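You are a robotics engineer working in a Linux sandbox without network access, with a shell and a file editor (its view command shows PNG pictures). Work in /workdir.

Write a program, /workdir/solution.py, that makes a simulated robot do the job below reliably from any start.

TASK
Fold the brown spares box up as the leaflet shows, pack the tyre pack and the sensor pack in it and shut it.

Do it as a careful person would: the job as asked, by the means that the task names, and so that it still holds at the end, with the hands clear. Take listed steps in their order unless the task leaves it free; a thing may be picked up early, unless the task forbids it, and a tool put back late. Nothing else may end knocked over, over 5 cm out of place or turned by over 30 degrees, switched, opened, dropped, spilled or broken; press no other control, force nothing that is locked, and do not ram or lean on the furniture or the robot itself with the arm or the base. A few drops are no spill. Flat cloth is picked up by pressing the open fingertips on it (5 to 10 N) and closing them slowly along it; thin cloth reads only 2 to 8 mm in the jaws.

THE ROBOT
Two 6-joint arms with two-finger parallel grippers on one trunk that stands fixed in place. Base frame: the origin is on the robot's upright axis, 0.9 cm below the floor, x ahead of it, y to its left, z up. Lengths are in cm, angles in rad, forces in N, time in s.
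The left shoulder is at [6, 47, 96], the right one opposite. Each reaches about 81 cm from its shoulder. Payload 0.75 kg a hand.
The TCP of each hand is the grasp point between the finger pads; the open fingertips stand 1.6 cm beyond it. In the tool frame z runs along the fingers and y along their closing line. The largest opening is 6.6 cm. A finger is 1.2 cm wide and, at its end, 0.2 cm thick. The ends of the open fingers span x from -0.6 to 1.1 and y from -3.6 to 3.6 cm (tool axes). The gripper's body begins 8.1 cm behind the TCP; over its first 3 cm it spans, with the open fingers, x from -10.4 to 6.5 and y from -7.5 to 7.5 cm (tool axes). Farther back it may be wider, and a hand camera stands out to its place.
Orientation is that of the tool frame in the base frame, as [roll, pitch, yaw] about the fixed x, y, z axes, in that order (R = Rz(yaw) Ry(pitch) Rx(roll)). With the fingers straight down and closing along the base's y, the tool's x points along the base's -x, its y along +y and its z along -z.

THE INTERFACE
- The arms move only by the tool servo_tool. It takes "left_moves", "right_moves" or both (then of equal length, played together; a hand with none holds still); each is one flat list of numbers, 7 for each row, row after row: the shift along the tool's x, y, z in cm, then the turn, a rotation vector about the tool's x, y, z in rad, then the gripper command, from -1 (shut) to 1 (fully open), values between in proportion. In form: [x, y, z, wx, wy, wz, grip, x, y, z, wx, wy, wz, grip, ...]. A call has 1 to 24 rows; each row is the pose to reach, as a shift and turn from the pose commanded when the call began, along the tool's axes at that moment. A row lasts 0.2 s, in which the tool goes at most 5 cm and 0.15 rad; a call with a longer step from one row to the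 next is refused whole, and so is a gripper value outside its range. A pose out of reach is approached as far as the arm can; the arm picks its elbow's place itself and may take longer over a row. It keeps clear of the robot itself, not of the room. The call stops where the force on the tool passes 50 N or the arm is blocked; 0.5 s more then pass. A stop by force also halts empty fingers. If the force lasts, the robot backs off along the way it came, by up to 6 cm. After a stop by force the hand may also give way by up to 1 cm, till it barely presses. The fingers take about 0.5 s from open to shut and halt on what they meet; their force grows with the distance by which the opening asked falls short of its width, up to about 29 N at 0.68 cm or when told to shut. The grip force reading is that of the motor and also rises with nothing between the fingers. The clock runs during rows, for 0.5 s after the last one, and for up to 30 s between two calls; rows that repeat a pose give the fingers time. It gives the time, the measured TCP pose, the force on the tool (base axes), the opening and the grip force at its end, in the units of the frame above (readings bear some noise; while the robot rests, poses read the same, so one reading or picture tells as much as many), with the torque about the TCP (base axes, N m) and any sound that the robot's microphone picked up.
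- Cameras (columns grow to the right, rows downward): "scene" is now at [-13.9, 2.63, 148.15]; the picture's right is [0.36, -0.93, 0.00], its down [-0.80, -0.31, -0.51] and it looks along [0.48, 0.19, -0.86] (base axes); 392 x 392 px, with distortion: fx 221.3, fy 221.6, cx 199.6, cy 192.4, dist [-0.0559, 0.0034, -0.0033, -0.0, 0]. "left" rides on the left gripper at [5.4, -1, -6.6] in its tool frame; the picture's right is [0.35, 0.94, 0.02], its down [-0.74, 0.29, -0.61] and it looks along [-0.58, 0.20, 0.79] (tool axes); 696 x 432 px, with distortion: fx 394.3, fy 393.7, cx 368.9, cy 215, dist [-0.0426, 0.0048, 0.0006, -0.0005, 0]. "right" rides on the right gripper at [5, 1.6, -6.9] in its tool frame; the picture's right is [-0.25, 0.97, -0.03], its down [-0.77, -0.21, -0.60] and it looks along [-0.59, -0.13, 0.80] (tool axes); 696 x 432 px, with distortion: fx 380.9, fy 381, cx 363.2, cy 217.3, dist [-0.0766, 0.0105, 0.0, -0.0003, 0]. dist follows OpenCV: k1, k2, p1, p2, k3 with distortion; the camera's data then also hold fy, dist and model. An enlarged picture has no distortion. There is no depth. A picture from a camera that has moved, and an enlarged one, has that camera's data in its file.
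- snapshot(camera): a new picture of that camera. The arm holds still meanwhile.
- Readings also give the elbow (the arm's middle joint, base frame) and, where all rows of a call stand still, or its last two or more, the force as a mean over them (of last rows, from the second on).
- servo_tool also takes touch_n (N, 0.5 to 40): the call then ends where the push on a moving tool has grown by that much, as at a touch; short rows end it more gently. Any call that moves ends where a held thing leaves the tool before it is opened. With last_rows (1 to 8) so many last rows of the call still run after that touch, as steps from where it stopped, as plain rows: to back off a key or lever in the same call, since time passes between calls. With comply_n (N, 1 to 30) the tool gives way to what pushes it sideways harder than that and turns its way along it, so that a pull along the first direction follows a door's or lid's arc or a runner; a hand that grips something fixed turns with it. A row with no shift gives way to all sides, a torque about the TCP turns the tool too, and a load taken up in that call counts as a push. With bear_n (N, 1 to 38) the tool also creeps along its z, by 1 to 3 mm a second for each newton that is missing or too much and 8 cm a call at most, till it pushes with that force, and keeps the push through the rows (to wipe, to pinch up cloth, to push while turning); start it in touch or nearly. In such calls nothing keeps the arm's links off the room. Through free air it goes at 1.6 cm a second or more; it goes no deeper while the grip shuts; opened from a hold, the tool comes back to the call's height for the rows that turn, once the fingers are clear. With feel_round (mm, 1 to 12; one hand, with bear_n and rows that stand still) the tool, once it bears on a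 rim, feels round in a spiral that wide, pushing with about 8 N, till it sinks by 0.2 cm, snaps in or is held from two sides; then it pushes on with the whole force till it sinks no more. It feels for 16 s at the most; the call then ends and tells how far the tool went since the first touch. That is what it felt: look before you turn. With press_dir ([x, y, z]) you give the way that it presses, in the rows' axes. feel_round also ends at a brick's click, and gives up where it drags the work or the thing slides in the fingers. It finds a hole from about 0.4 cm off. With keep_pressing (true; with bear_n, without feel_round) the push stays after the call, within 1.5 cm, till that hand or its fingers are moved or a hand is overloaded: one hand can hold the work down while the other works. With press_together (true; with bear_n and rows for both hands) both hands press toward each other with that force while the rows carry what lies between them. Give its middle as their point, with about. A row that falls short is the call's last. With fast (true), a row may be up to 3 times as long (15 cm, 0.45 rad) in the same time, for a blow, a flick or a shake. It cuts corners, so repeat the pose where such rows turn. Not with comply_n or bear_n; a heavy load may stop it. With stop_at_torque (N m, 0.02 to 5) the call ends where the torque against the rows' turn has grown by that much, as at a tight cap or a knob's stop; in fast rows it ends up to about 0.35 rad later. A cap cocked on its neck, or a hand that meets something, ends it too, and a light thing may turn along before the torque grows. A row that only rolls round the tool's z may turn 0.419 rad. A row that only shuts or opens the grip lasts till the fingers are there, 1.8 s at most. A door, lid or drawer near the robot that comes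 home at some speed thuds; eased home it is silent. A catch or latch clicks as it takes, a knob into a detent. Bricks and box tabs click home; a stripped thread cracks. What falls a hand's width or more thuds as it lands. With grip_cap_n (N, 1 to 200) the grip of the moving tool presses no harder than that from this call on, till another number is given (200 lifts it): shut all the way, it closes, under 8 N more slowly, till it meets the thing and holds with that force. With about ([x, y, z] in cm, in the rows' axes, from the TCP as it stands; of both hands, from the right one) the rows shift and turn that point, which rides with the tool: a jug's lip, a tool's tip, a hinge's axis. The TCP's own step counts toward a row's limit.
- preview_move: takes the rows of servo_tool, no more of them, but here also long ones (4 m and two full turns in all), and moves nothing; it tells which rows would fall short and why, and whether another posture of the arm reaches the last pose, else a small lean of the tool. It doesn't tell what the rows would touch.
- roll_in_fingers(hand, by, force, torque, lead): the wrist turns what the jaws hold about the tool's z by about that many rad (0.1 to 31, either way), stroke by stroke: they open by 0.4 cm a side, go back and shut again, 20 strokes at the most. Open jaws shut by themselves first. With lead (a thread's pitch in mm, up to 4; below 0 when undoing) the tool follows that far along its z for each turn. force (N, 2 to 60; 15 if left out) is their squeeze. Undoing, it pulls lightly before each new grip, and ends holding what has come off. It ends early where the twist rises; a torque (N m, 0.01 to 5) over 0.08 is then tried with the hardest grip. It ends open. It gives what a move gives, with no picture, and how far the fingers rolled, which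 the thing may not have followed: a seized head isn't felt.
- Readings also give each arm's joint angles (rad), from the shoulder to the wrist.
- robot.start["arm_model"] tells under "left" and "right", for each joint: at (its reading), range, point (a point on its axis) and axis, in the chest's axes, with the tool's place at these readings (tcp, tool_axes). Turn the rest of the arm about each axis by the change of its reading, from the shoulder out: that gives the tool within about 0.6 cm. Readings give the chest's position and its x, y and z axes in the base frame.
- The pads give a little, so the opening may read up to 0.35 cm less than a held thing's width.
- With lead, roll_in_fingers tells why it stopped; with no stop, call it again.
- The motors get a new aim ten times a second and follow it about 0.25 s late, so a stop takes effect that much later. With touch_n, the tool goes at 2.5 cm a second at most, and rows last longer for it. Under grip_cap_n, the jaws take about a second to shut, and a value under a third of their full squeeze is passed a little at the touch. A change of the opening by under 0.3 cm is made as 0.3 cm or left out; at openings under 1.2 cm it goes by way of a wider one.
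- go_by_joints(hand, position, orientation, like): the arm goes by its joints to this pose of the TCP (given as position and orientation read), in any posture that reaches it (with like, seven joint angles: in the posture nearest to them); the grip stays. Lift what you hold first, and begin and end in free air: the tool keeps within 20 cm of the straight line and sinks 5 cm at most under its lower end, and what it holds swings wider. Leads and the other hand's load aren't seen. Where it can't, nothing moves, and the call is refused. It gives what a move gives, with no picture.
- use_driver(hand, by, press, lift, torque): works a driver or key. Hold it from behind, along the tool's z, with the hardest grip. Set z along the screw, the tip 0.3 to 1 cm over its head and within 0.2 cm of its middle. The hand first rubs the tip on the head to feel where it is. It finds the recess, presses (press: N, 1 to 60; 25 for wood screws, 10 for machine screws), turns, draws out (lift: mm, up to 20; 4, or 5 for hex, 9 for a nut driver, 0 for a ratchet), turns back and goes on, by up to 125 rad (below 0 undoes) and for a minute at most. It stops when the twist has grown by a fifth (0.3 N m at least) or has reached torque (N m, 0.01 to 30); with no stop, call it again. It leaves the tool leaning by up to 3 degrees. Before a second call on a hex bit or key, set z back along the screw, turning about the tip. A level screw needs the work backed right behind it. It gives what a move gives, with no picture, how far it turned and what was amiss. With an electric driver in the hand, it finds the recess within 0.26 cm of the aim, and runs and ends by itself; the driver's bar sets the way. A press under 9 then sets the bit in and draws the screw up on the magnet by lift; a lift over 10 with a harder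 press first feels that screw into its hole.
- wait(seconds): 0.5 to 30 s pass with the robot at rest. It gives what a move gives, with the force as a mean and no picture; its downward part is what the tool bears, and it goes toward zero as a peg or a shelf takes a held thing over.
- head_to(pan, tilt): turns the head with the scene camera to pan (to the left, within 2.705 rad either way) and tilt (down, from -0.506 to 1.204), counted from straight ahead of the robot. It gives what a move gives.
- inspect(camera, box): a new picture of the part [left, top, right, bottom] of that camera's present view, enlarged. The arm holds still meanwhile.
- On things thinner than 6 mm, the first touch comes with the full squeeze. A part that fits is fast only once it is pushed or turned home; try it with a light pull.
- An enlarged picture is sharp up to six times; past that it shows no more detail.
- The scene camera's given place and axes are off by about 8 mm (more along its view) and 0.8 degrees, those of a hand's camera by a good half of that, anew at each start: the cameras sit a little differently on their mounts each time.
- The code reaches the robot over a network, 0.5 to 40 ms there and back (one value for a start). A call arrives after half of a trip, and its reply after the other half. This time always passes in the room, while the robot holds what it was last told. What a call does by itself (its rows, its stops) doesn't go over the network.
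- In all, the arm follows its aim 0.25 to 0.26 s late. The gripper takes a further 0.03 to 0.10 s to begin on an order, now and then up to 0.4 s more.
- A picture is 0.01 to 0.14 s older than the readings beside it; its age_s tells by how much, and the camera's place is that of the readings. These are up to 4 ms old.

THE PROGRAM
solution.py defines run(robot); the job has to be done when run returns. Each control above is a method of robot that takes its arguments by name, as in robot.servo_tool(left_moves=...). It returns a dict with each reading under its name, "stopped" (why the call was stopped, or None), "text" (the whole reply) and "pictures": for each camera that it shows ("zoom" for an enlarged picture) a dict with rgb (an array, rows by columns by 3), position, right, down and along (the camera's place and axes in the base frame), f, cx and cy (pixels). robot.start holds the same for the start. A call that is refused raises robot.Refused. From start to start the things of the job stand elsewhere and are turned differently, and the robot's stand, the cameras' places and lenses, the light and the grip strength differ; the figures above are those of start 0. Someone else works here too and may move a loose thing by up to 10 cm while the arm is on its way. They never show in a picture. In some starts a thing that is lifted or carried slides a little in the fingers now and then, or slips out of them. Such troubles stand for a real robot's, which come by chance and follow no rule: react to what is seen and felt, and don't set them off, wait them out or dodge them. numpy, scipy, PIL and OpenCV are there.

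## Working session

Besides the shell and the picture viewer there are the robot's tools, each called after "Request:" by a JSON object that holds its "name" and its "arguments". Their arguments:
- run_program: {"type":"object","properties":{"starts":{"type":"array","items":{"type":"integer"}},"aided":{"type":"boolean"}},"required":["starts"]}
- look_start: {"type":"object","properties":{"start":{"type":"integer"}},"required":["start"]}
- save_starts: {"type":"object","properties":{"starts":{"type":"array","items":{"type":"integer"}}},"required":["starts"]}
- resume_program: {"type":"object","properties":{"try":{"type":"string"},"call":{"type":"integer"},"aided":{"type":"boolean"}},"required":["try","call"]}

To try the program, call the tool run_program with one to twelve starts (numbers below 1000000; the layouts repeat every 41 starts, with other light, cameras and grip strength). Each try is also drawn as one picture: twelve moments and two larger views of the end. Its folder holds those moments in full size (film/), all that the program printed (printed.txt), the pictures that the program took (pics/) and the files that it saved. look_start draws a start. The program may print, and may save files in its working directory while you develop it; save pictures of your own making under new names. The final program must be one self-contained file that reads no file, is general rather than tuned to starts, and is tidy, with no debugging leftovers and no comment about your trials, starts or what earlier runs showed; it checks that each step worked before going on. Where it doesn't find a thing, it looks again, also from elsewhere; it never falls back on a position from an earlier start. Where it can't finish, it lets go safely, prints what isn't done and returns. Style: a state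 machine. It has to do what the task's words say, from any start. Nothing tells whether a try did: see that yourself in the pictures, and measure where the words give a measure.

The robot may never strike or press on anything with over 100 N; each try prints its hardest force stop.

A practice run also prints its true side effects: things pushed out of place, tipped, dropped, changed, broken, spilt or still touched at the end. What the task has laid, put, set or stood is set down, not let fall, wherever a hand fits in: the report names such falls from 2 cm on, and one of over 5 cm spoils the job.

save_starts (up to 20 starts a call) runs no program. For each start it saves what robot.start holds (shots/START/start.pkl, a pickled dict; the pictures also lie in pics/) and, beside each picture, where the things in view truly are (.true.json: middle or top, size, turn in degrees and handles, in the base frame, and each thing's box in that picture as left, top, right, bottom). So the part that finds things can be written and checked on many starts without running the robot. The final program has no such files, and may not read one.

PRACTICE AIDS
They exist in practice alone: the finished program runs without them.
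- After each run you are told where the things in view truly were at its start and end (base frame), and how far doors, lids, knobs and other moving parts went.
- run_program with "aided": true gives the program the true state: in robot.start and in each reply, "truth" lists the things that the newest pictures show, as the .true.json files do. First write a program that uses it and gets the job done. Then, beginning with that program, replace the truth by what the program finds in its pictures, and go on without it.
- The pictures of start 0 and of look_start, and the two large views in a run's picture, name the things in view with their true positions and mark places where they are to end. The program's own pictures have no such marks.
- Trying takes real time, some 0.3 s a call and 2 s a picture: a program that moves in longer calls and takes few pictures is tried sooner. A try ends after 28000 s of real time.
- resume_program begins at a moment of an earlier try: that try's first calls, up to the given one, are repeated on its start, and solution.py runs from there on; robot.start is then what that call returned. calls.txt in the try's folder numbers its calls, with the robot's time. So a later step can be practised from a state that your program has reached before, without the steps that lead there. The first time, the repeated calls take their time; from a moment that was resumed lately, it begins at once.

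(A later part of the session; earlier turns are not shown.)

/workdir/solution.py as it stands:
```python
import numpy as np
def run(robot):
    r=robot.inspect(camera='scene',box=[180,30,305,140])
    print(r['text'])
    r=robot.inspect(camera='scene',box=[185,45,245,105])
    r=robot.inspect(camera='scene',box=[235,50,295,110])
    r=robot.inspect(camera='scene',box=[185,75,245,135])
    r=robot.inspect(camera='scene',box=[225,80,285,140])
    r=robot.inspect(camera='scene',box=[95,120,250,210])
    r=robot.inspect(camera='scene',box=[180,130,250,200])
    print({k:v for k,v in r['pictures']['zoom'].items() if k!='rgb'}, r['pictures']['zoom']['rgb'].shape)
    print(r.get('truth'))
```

```bash
cd /workdir; ls -R runs | head -60; head -c 3000 runs/002_start0/printed.txt; cat runs/002_start0/calls.txt; ls pics
```

```text
runs:
002_start0

runs/002_start0:
calls.txt
film
film.png
pics
printed.txt
solution.py

runs/002_start0/film:
00_0s.png
01_0s.png
02_0s.png
03_0s.png
04_0s.png
05_0s.png
06_0s.png
07_0s.png
08_0s.png
09_0s.png
10_0s.png
11_0s.png

runs/002_start0/pics:
000_left.json
000_left.png
000_right.json
000_right.png
000_scene.json
000_scene.png
001_zoom.json
001_zoom.png
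002_zoom.json
002_zoom.png
003_zoom.json
003_zoom.png
004_zoom.json
004_zoom.png
005_zoom.json
005_zoom.png
006_zoom.json
006_zoom.png
007_zoom.json
007_zoom.png
3.02 times; it has an f, cx and cy of its own
{'position': array([-13.9 ,   2.64, 148.15]), 'right': array([ 0.3615, -0.9324,  0.    ]), 'down': array([-0.8008, -0.3105, -0.5122]), 'along': array([ 0.4776,  0.1851, -0.8589]), 'f': 1235.1, 'cx': 109.4, 'cy': 349.2, 'age_s': 0.025} (392, 392, 3)
[{'name': 'brown spares box', 'centre': [38.1, 27.9, 75.1], 'size': [17.3, 17.3, 0.3], 'yaw': 22.0, 'tilt': 0, 'foot_top_z': [74.9, 75.2]}, {'name': 'tyre pack', 'centre': [37.5, -6.9, 75.9], 'size': [10.3, 5.2, 1.9], 'yaw': -103.0, 'tilt': 0, 'foot_top_z': [74.9, 76.9]}, {'name': 'brown spares box inside', 'top': [38.0, 28.0, 75.2], 'size': [14.6, 13.6], 'yaw': 22.0}, {'name': 'sensor pack', 'centre': [55.8, 6.5, 75.9], 'size': [7.5, 4.8, 1.9], 'yaw': 43.0, 'tilt': 0, 'foot_top_z': [74.9, 76.9]}, {'name': 'brown spares box right back ear', 'centre': [44.4, 42.5, 75.1], 'handles': [[43.1, 44.5, 75.1]], 'moves': 'turns', 'axis': [0.93, 0.37, 0.0], 'pivot': [45.5, 39.8, 75.1], 'now': 0.0, 'shut_open': [90.0, 0.0]}, {'name': 'brown spares box right side', 'centre': [48.6, 32.1, 75.1], 'moves': 'turns', 'axis': [0.37, -0.93, 0.0], 'pivot': [46.1, 31.1, 75.1], 'now': -0.0, 'shut_open': [90.0, 0.0]}, {'name': 'brown spares box back wall', 'centre': [33.8, 38.4, 75.1], 'moves': 'turns', 'axis': [0.93, 0.37, 0.0], 'pivot': [34.8, 35.9, 75.1], 'now': -0.0, 'shut_open': [90.0, 0.0]}, {'name': 'brown spares box right lid wing', 'centre': [39.2, 52.5, 75.1], 'handles': [[40.3, 54.3, 75.1]], 'moves': 'turns', 'axis': [0.37, -0.93, 0.0], 'pivot': [37.4, 51.5, 75.1], 'now': 0.0, 'shut_open': [90.0, 0.0]}, {'name': 'brown spares box lid',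 'centre': [29.8, 48.4, 75.1], 'moves': 'turns', 'axis': [0.93, 0.37, 0.0], 'pivot': [32.9, 40.8, 75.1], 'now': 0.0, 'shut_open': [90.0, 0.0]}, {'name': 'brown spares box right front ear', 'centre': [52.7, 21.6, 75.1], 'handles': [[53.2, 19.4, 75.1]], 'moves': 'turns', 'axis': [-0.93, -0.37, 0.0], 'pivot': [51.7, 24.4, 75.1], 'now': -0.0, 'shut_open': [90.0, 0.0]}, {'name': 'brown spares box left back ear', 'centre': [23.4, 34.1, 75.1], 'handles': [[23.5, 36.6, 75.1]], 'moves': 'turns', 'axis': [0.93, 0.37, 0.0], 'pivot': [24.4, 31.3, 75.1], 'now': 0.0, 'shut_open': [90.0, 0.0]}, {'name': 'brown spares box front wall', 'centre': [42.3, 17.3, 75.1], 'moves': 'turns', 'axis': [-0.93, -0.37, 0.0], 'pivot': [41.3, 19.8, 75.1], 'now': -0.0, 'shut_open': [90.0, 0.0]}, {'name': 'brown spares box left side', 'centre': [27.6, 23.6, 75.1], 'moves': 'turns', 'axis': [-0.37, 0.93, 0.0], 'pivot': [30.0, 24.6, 75.1], 'now': 0.0, 'shut_open': [90.0, 0.0]}, {'name': 'brown spares box wall top', 'centre': [43.4, 14.6, 75.1], 'moves': 'turns', 'axis': [-0.93, -0.37, 0.0], 'pivot': [43.3, 14.9, 75.1], 'now': -0.0, 'shut_open': [90.0, 0.0]}, {'name': 'brown spares box left lid wing', 'centre': [20.2, 44.9, 75.1], 'handles': [[18.2, 45.4, 75.1]], 'moves': 'turns', 'axis': [-0.37, 0.93, 0.0], 'pivot': [22.2, 45.4, 75.1], 'now': 0.0, 'shut_open': [90.0, 0.0]}, {1 0.0 s inspect
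2 0.1 s inspect
3 0.1 s inspect
4 0.1 s inspect
5 0.1 s inspect
6 0.2 s inspect
7 0.2 s inspect
```

View /workdir/runs/002_start0/film.png

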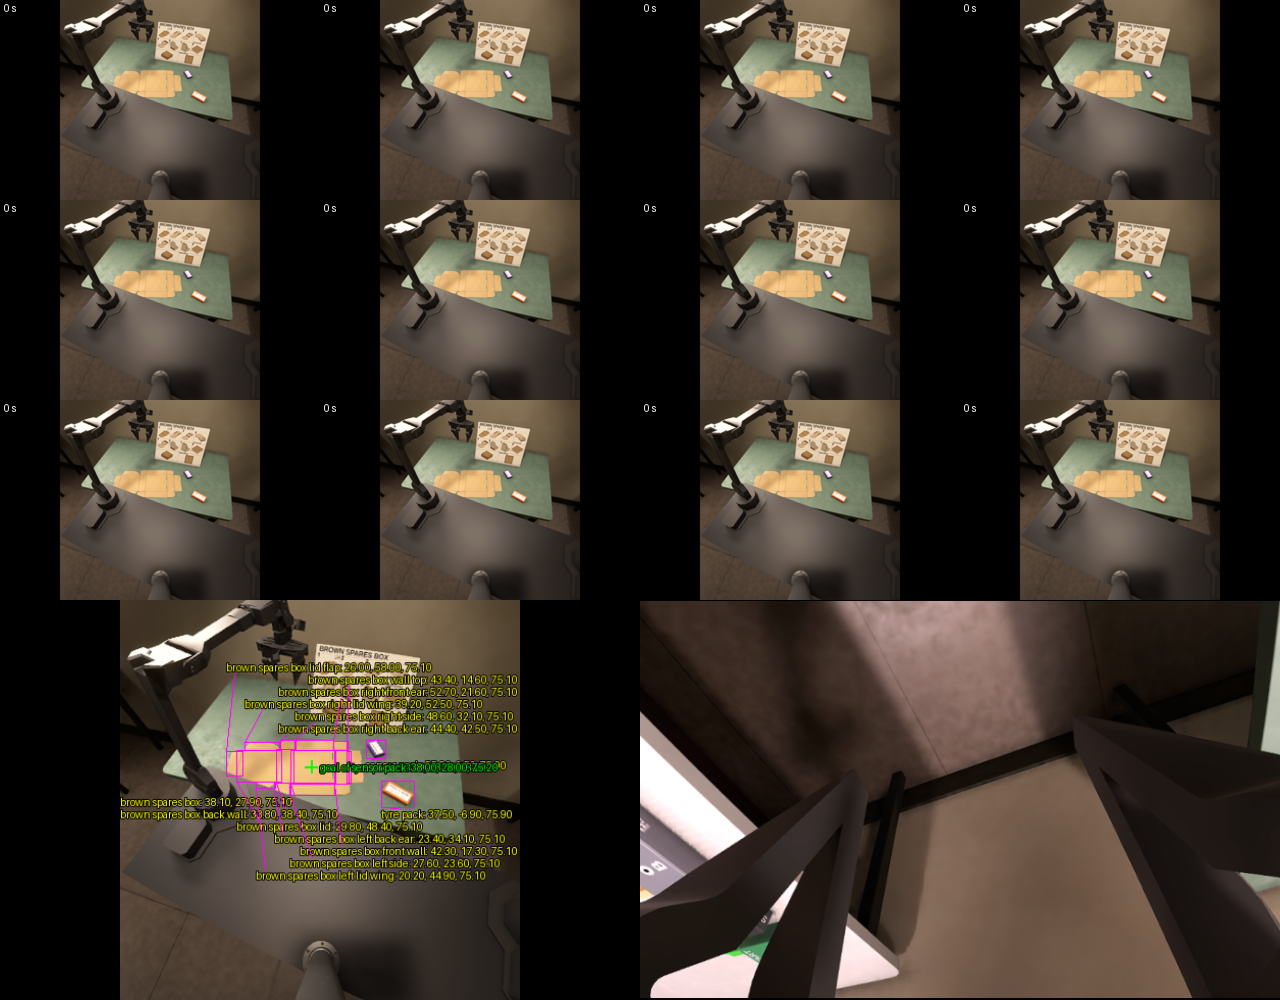

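```bash
cd /workdir; python3 -c "
from PIL import Image
W=Image.new('RGB',(800*2,800*2))
for i in range(4):
    W.paste(Image.open(f'runs/002_start0/pics/00{i+2}_zoom.png').resize((800,800),Image.LANCZOS),(800*(i%2),800*(i//2)))
W.save('/tmp/a.png')
W=Image.new('RGB',(800*2,800*1))
for i in range(2):
    im=Image.open(f'runs/002_start0/pics/00{i+6}_zoom.png'); print(im.size)
    W.paste(im.resize((im.width*2,im.height*2),Image.LANCZOS),(800*(i%2),800*(i//2)))
W.save('/tmp/b.png')
"
```

```text
(392, 392)
(392, 392)
```

View /tmp/a.png

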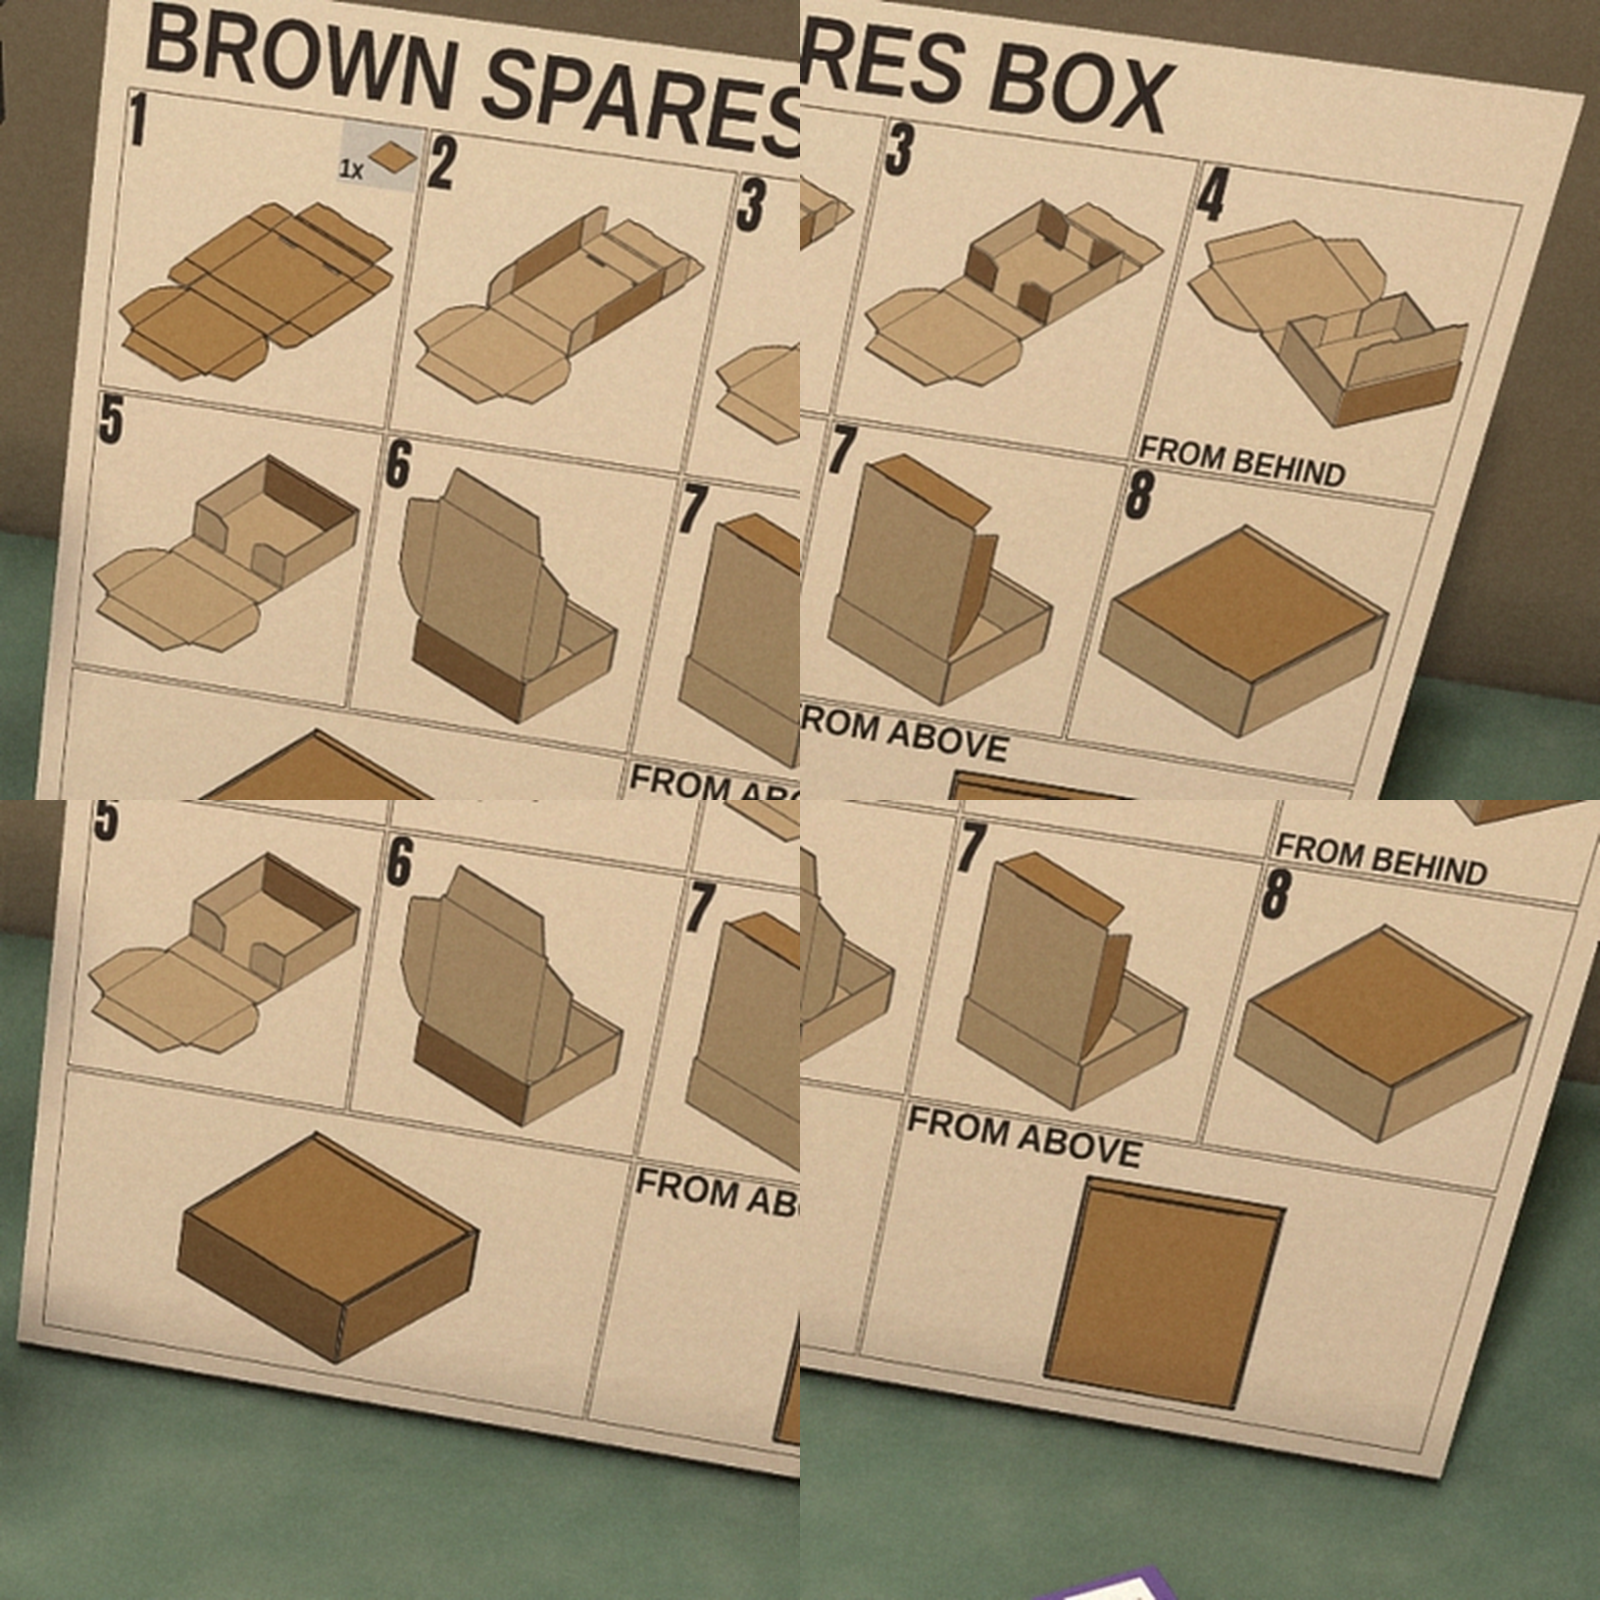

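View /tmp/b.png

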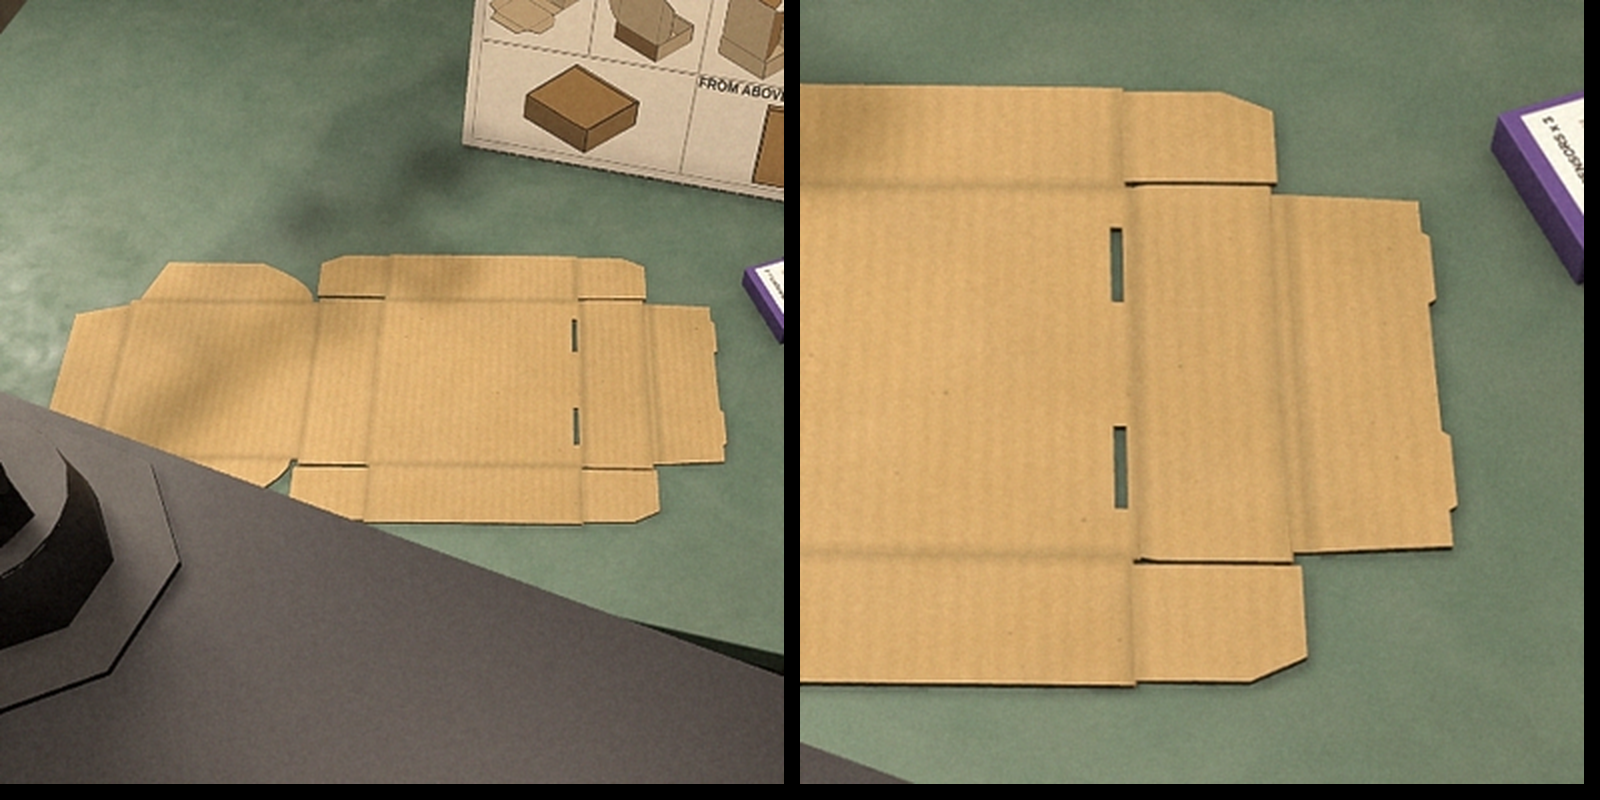

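```bash
mkdir -p /workdir/dev; cd /workdir; python3 -c "
import numpy,scipy,cv2,PIL; print(numpy.__version__,scipy.__version__,cv2.__version__,PIL.__version__)
try:
    import matplotlib; print('mpl')
except Exception as e: print(e)
"; which gcc g++ cc
cat > dev/u.py <<'E'
import json, numpy as np, cv2
from PIL import Image
def load(p):
    p=p.replace('.png','')
    c=json.load(open(p+'.json')); c={k:(np.array(v) if isinstance(v,list) else v) for k,v in c.items()}
    c['rgb']=np.array(Image.open(p+'.png').convert('RGB')); return c
def proj(c,P):
    P=np.asarray(P,float); d=P-c['position']
    x=d@c['right']; y=d@c['down']; z=d@c['along']; x=x/z; y=y/z
    if 'dist' in c:
        k1,k2,p1,p2,k3=c['dist']; r2=x*x+y*y; f=1+k1*r2+k2*r2*r2+k3*r2**3
        x,y=x*f+2*p1*x*y+p2*(r2+2*x*x), y*f+p1*(r2+2*y*y)+2*p2*x*y
    return np.stack([c['f']*x+c['cx'],c.get('fy',c['f'])*y+c['cy']],-1)
def topview(c,x0,x1,y0,y1,z,s,o=(0,0),yaw=0):
    X,Y=np.meshgrid(np.arange(x1,x0,-1/s),np.arange(y1,y0,-1/s),indexing='ij')
    cs,sn=np.cos(yaw),np.sin(yaw)
    P=np.stack([o[0]+cs*X-sn*Y,o[1]+sn*X+cs*Y,np.full_like(X,z)],-1)
    uv=proj(c,P).astype(np.float32)
    return cv2.remap(c['rgb'],uv[...,0],uv[...,1],cv2.INTER_CUBIC)
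def sheet(ims,cols,path,size=None):
    ims=[Image.fromarray(i) if isinstance(i,np.ndarray) else (Image.open(i).convert('RGB') if isinstance(i,str) else i) for i in ims]
    if size: ims=[i.resize((int(i.width*size/i.height),size),Image.LANCZOS) for i in ims]
    w=max(i.width for i in ims);h=max(i.height for i in ims)
    W=Image.new('RGB',(w*cols,h*((len(ims)+cols-1)//cols)))
    for k,i in enumerate(ims): W.paste(i,(w*(k%cols),h*(k//cols)))
    W.save(path)
E
cd dev; python3 -c "
from u import *
ims=[]
for i,z in ((0,74.9),(1,73.8),(4,73.9),(10,73.4),(12,73.1),(19,73.7)):
    c=load(f'../shots/{i}/pics/000_scene.png')
    im=topview(c,0,110,-70,90,z,3.5).copy()
    for x in range(0,110,10): cv2.line(im,(0,int((110-x)*3.5)),(8,int((110-x)*3.5)),(255,255,0)); cv2.putText(im,str(x),(10,int((110-x)*3.5)),0,.35,(255,255,0))
    for y in range(-70,90,10): cv2.putText(im,str(y),(int((90-y)*3.5)-5,10),0,.35,(255,255,0))
    ims.append(im)
sheet(ims,3,'/tmp/a.png')
"
```

```text
2.3.5 1.16.1 4.12.0 12.3.0
No module named 'matplotlib'which: no gcc in (/usr/local/sbin:/usr/local/bin:/usr/sbin:/usr/bin:/sbin:/bin)
which: no g++ in (/usr/local/sbin:/usr/local/bin:/usr/sbin:/usr/bin:/sbin:/bin)
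which: no cc in (/usr/local/sbin:/usr/local/bin:/usr/sbin:/usr/bin:/sbin:/bin)
```

View /tmp/a.png

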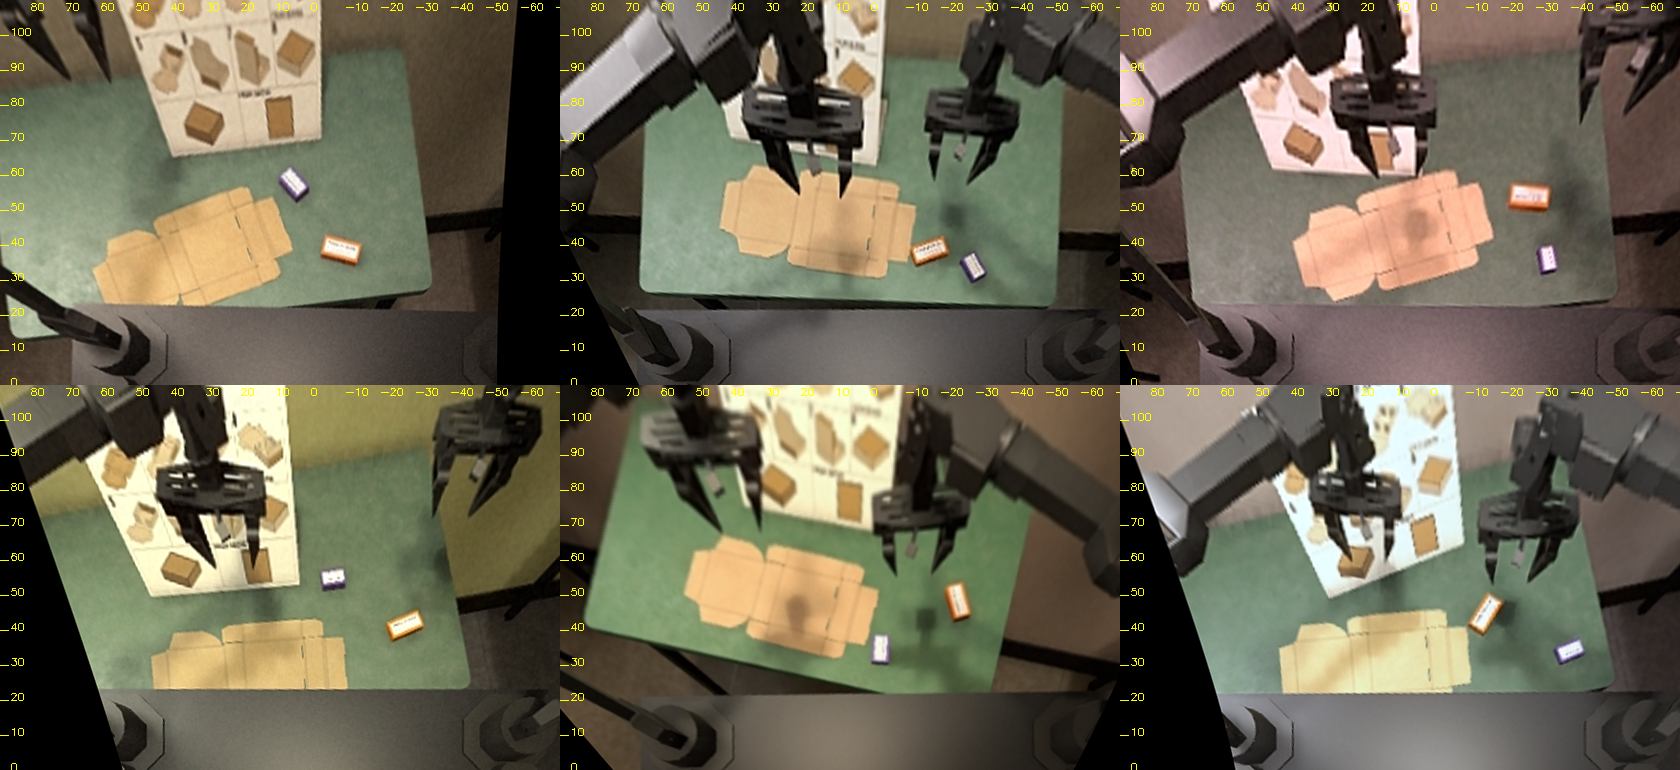

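```bash
cd /workdir; cat > dev/lib0.py <<'E'
import numpy as np, cv2, pickle, time
from scipy.spatial.transform import Rotation as Rot
np.set_printoptions(precision=2,suppress=True,linewidth=160)
def unit(v):
    v=np.asarray(v,float); return v/np.linalg.norm(v)
def rv(v): return Rot.from_rotvec(v).as_matrix()
def vr(R): return Rot.from_matrix(R).as_rotvec()
def frame(z,y):
    z=unit(z); y=np.asarray(y,float); y=unit(y-z*(y@z)); return np.stack([np.cross(y,z),y,z],1)
LOG=[]
class Bot:
    def __init__(s,robot):
        s.robot=robot; s.r=robot.start; s.cmd={}; s.grip={}
        for h in ('left','right'):
            s.cmd[h]=s.pose(h); s.grip[h]=float(np.clip(s.r[h+'_width']/3.3-1,-1,1))
    def pose(s,h): return np.array(s.r[h+'_position']),Rot.from_euler('xyz',s.r[h+'_orientation']).as_matrix()
    def keep(s,r,tag=''):
        if 'left_position' in r: s.r=r
        LOG.append((tag,{k:v for k,v in r.items()},{h:s.cmd[h] for h in s.cmd})); return r
    def jump(s,h,p,R,**k):
        r=s.robot.go_by_joints(hand=h,position=[float(x) for x in p],orientation=[float(x) for x in Rot.from_matrix(R).as_euler('xyz')],**k)
        s.cmd[h]=(np.array(p,float),R); return s.keep(r,'jump')
    def go(s,left=None,right=None,step=3.,turn=.13,hold=1,**k):
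        W={h:w for h,w in (('left',left),('right',right)) if w is not None}
        for h in W:
            if isinstance(W[h],tuple): W[h]=[W[h]]
        n=max(len(w) for w in W.values()); cur={h:(*s.cmd[h],s.grip[h]) for h in W}; rows={h:[] for h in W}
        for i in range(n):
            nx={}
            for h,w in W.items():
                t=w[min(i,len(w)-1)]; t=tuple(t)+(None,)*(3-len(t))
                nx[h]=tuple(cur[h][j] if t[j] is None else t[j] for j in range(3))
            m=max(1,*[int(np.ceil(max(np.linalg.norm(nx[h][0]-cur[h][0])/step,np.linalg.norm(vr(cur[h][1].T@nx[h][1]))/turn)-1e-6)) for h in W])
            for h in W:
                d=vr(cur[h][1].T@nx[h][1])
                for j in range(1,m+1):
                    a=j/m; rows[h].append((cur[h][0]*(1-a)+np.asarray(nx[h][0])*a,cur[h][1]@rv(d*a),cur[h][2]*(1-a)+nx[h][2]*a))
                cur[h]=(np.asarray(nx[h][0],float),nx[h][1],nx[h][2])
        for h in W: rows[h]+=[rows[h][-1]]*hold
        N=len(rows[h])
        for i in range(0,N,24):
            a={}
            for h in W:
                p0,R0=s.cmd[h]; f=[]
                for p,R,g in rows[h][i:i+24]: f+=[*(R0.T@(p-p0)),*vr(R0.T@R),float(np.clip(g,-1,1))]
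                a[h+'_moves']=[float(x) for x in f]
                p,R,g=rows[h][i:i+24][-1]; s.cmd[h]=(p,R); s.grip[h]=g
            r=s.keep(s.robot.servo_tool(**a,**k),'go')
            if r['stopped']:
                print('STOPPED',r['stopped'])
                for h in W: s.cmd[h]=s.pose(h)
                break
        return r
    def show(s,h,tag=''):
        p,R=s.pose(h); pc,Rc=s.cmd[h]
        print(tag,h[0],'t',s.r['t'],'p',p,'d',p-pc,'dR',np.degrees(vr(R@Rc.T)),'F',s.r[h+'_force'],'w',s.r[h+'_width'])
    def zoom(s,P,size,cam='scene'):
        c=s.scene; d=np.asarray(P)-c['position']; z=d@c['along']; x=d@c['right']/z; y=d@c['down']/z; k=1+c['dist'][0]*(x*x+y*y)
        u=c['f']*x*k+c['cx']; v=c['f']*y*k+c['cy']; h=size/2*c['f']/z
        return s.keep(s.robot.inspect(camera='scene',box=[int(max(0,u-h)),int(max(0,v-h)),int(min(392,u+h)),int(min(392,v+h))]),'zoom')
    def snap(s,cam):
        r=s.keep(s.robot.snapshot(camera=cam),'snap')
        if cam=='scene': s.scene=r['pictures']['scene']
        return r
def dump(): pickle.dump(LOG,open('log.pkl','wb'))
E
cat > dev/e1.py <<'E'
def run(robot):
    b=Bot(robot); b.scene=robot.start['pictures']['scene']
    t=time.time()
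    r=b.jump('right',[35,-30,100],frame([0,0,-1],[0,1,0])); b.show('right'); print(r['text'][-300:])
    P=np.array([30,5,100.])
    r=b.jump('left',P,frame([0,-1,-.6],[1,0,0])); b.show('left'); print(list(r))
    b.zoom(P+[0,7,5],32)
    b.zoom(P+[0,2,1],12)
    r=b.go(left=(None,None,-1),hold=4); print(r['text'],list(r['pictures']))
    b.zoom(P+[0,2,1],12)
    c=b.scene['position']; d=unit(P-c)
    z=unit(np.cross(d,[0,0,1])); 
    b.go(left=(None,frame(z,d),-1)); b.show('left')
    b.zoom(P-z*8,32); b.zoom(P-z*3,12)
    b.snap('left')
    b.go(left=(None,frame(z,-np.cross(d,z)),-1)); b.show('left')
    b.zoom(P-z*8,32); b.zoom(P-z*3,12)
    b.go(left=(None,None,1),hold=4)
    b.zoom(P-z*8,32); b.zoom(P-z*3,12)
    b.snap('left')
    print(time.time()-t)
    dump()
E
cat dev/lib0.py dev/e1.py > solution.py
```

```text
(no output)
```

Request:
{"name": "run_program", "arguments": {"starts": [18]}}

```text
start 18: the program ran to its end; ended at 13 s after 17 calls; force stops 0; side effects: none; picture: runs/003_start18/film.png
truly, at the start (base frame, cm): brown spares box middle [39.9, 3.4, 74.7], turned 6.0 degrees; tyre pack middle [34.4, -36.0, 75.5], turned -93.0 degrees; brown spares box inside top [39.8, 3.5, 74.9], turned 6.0 degrees; sensor pack middle [40.4, -24.4, 75.4], turned 104.0 degrees; brown spares box back wall middle [38.7, 14.6, 74.7], turned to -0.0 degrees (shut 90.0, open 0.0); brown spares box left side middle [28.6, 2.2, 74.7], turned to 0.0 degrees (shut 90.0, open 0.0); brown spares box left back ear middle [27.5, 13.4, 74.7], turned to 0.0 degrees (shut 90.0, open 0.0); brown spares box right side middle [51.1, 4.5, 74.7], turned to -0.0 degrees (shut 90.0, open 0.0); brown spares box front wall middle [41.0, -7.9,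 74.7], turned to -0.0 degrees (shut 90.0, open 0.0); brown spares box left front ear middle [29.8, -9.0, 74.7], turned to -0.0 degrees (shut 90.0, open 0.0); brown spares box right back ear middle [49.9, 15.7, 74.7], turned to 0.0 degrees (shut 90.0, open 0.0); brown spares box lid middle [37.6, 25.4, 74.7], turned to 0.0 degrees (shut 90.0, open 0.0); brown spares box left lid wing middle [27.4, 24.7, 74.7], turned to 0.0 degrees (shut 90.0, open 0.0); brown spares box wall top middle [41.3, -10.9, 74.7], turned to -0.0 degrees (shut 90.0, open 0.0); brown spares box inner wall middle [41.6, -13.8, 74.7], turned to -0.0 degrees (shut 90.0, open 0.0); brown spares box right front ear middle [52.2, -6.7, 74.7], turned to -0.0 degrees (shut 90.0, open 0.0)
truly, at the end (base frame, cm): brown spares box middle [39.9, 3.4, 74.7], turned 6.0 degrees; tyre pack middle [34.4, -36.0, 75.5], turned -93.0 degrees; brown spares box inside top [39.8, 3.5, 74.9], turned 6.0 degrees; sensor pack middle [40.4, -24.4, 75.4], turned 104.0 degrees; brown spares box left side middle [28.6, 2.2, 74.7], turned to 0.0 degrees (shut 90.0, open 0.0); brown spares box left back ear middle [27.5, 13.4, 74.7], turned to 0.0 degrees (shut 90.0, open 0.0); brown spares box left front ear middle [29.8, -9.0, 74.7], turned to -0.0 degrees (shut 90.0, open 0.0); brown spares box back wall middle [38.7, 14.6, 74.7], turned to -0.0 degrees (shut 90.0, open 0.0); brown spares box front wall middle [41.0, -7.9, 74.7], turned to -0.0 degrees (shut 90.0, open 0.0); brown spares box inner wall middle [41.6, -13.8, 74.7], turned to -0.0 degrees (shut 90.0, open 0.0); brown spares box wall top middle [41.3, -10.9, 74.7], turned to -0.0 degrees (shut 90.0, open 0.0); brown spares box left lid wing middle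 [27.4, 24.7, 74.7], turned to 0.0 degrees (shut 90.0, open 0.0); brown spares box right side middle [51.1, 4.5, 74.7], turned to -0.0 degrees (shut 90.0, open 0.0); brown spares box lid middle [37.6, 25.4, 74.7], turned to 0.0 degrees (shut 90.0, open 0.0); brown spares box right back ear middle [49.9, 15.7, 74.7], turned to 0.0 degrees (shut 90.0, open 0.0); brown spares box right front ear middle [52.2, -6.7, 74.7], turned to -0.0 degrees (shut 90.0, open 0.0)
truly, parts that move: brown spares box back wall turns from 90 (shut) to 0 (open) degrees: -0 at the start, -0 to -0 on the way, -0 at the end; brown spares box left side turns from 90 (shut) to 0 (open) degrees: 0 at the start, 0 to 0 on the way, 0 at the end; brown spares box left back ear turns from 90 (shut) to 0 (open) degrees: 0 at the start, 0 to 0 on the way, 0 at the end; brown spares box right side turns from 90 (shut) to 0 (open) degrees: -0 at the start, -0 to -0 on the way, -0 at the end; brown spares box front wall turns from 90 (shut) to 0 (open) degrees: -0 at the start, -0 to -0 on the way, -0 at the end; brown spares box left front ear turns from 90 (shut) to 0 (open) degrees: -0 at the start, -0 to -0 on the way, -0 at the end; brown spares box right back ear turns from 90 (shut) to 0 (open) degrees: 0 at the start, 0 to 0 on the way, 0 at the end; brown spares box lid turns from 90 (shut) to 0 (open) degrees: 0 at the start, 0 to 0 on the way, 0 at the end
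 r t 1.0 p [ 35.17 -30.11  99.3 ] d [ 0.17 -0.11 -0.7 ] dR [-0.61  1.26  0.1 ] F [9.2, 5.0, 1.3] w 6.6
oment: [-0.01, 0.06, 0.14]
right_width: 6.6
right_grasp_force: 0.0
right_joint angles: [0.524, -0.031, 0.0, 1.834, 0.002, 1.363, 0.52]
right_elbow: [10.3, -44.51, 126.2]
chest position: [0.01, 0.02, 96.0]
chest axes: [[1.0, 0.0, 0.0], [0.0, 1.0, 0.0], [0.0, 0.0, 1.0]]
head pan, tilt: [-0.094, 0.916]
 l t 3.6 p [29.93  4.89 98.69] d [-0.07 -0.11 -1.31] dR [ 1.33  0.97 -0.15] F [7.8, -8.6, -0.6] w 6.6
['stopped', 'text', 't', 'left_position', 'left_orientation', 'left_force', 'left_moment', 'left_width', 'left_grasp_force', 'left_joint angles', 'left_elbow', 'right_position', 'right_orientation', 'right_force', 'right_moment', 'right_width', 'right_grasp_force', 'right_joint angles', 'right_elbow', 'chest position', 'chest axes', 'head pan, tilt', 'pictures']
t: 5.6
left_position: [29.82, 4.92, 98.66]
left_orientation: [-3.107, 1.007, 1.593]
left_force: [4.7, -6.9, -1.3]
left_mean force: [5.35, -7.0, -1.16]
left_moment: [0.09, -0.03, 0.11]
left_width: 0.0
left_grasp_force: 24.6
left_joint angles: [0.808, 0.115, 0.0, 2.009, 1.342, 0.658, -1.751]
left_elbow: [12.5, 40.22, 125.08]
right_position: [35.17, -30.11, 99.27]
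right_orientation: [-3.131, -0.021, -3.142]
right_force: [10.6, 5.3, 2.3]
right_mean force: [9.43, 4.02, 2.0]
right_moment: [-0.08, 0.13, 0.12]
right_width: 6.6
right_grasp_force: 0.0
right_joint angles: [0.524, -0.031, 0.0, 1.836, 0.002, 1.361, 0.522]
right_elbow: [10.3, -44.51, 126.2]
left joints allow a turn about the tool's z of: [1.222, -4.712]
chest position: [0.01, 0.02, 96.0]
chest axes: [[1.0, 0.0, 0.0], [0.0, 1.0, 0.0], [0.0, 0.0, 1.0]]
head pan, tilt: [-0.094, 0.916] []
 l t 7.9 p [30.24  5.2  99.58] d [ 0.24  0.2  -0.42] dR [ 0.73 -0.24  0.4 ] F [2.7, -1.2, 3.3] w 0.0
 l t 10.7 p [29.8   5.07 99.19] d [-0.2   0.07 -0.81] dR [-1.47 22.   -0.38] F [-4.3, 2.7, 2.6] w 0.0
9.250339984893799
```

```bash
cd /workdir/dev; ls ../runs/003_start18/pics/*.png; python3 -c "
from u import *
import glob
f=sorted(glob.glob('../runs/003_start18/pics/*zoom.png'))
sheet(f,3,'/tmp/a.png',560)
f=sorted(glob.glob('../runs/003_start18/pics/*left.png'))
sheet(f[1:],2,'/tmp/b.png')
"
```

```text
../runs/003_start18/pics/000_left.png
../runs/003_start18/pics/000_right.png
../runs/003_start18/pics/000_scene.png
../runs/003_start18/pics/003_zoom.png
../runs/003_start18/pics/004_zoom.png
../runs/003_start18/pics/007_zoom.png
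../runs/003_start18/pics/009_zoom.png
../runs/003_start18/pics/010_zoom.png
../runs/003_start18/pics/011_left.png
../runs/003_start18/pics/014_zoom.png
../runs/003_start18/pics/015_zoom.png
../runs/003_start18/pics/017_zoom.png
../runs/003_start18/pics/018_zoom.png
../runs/003_start18/pics/019_left.png
```

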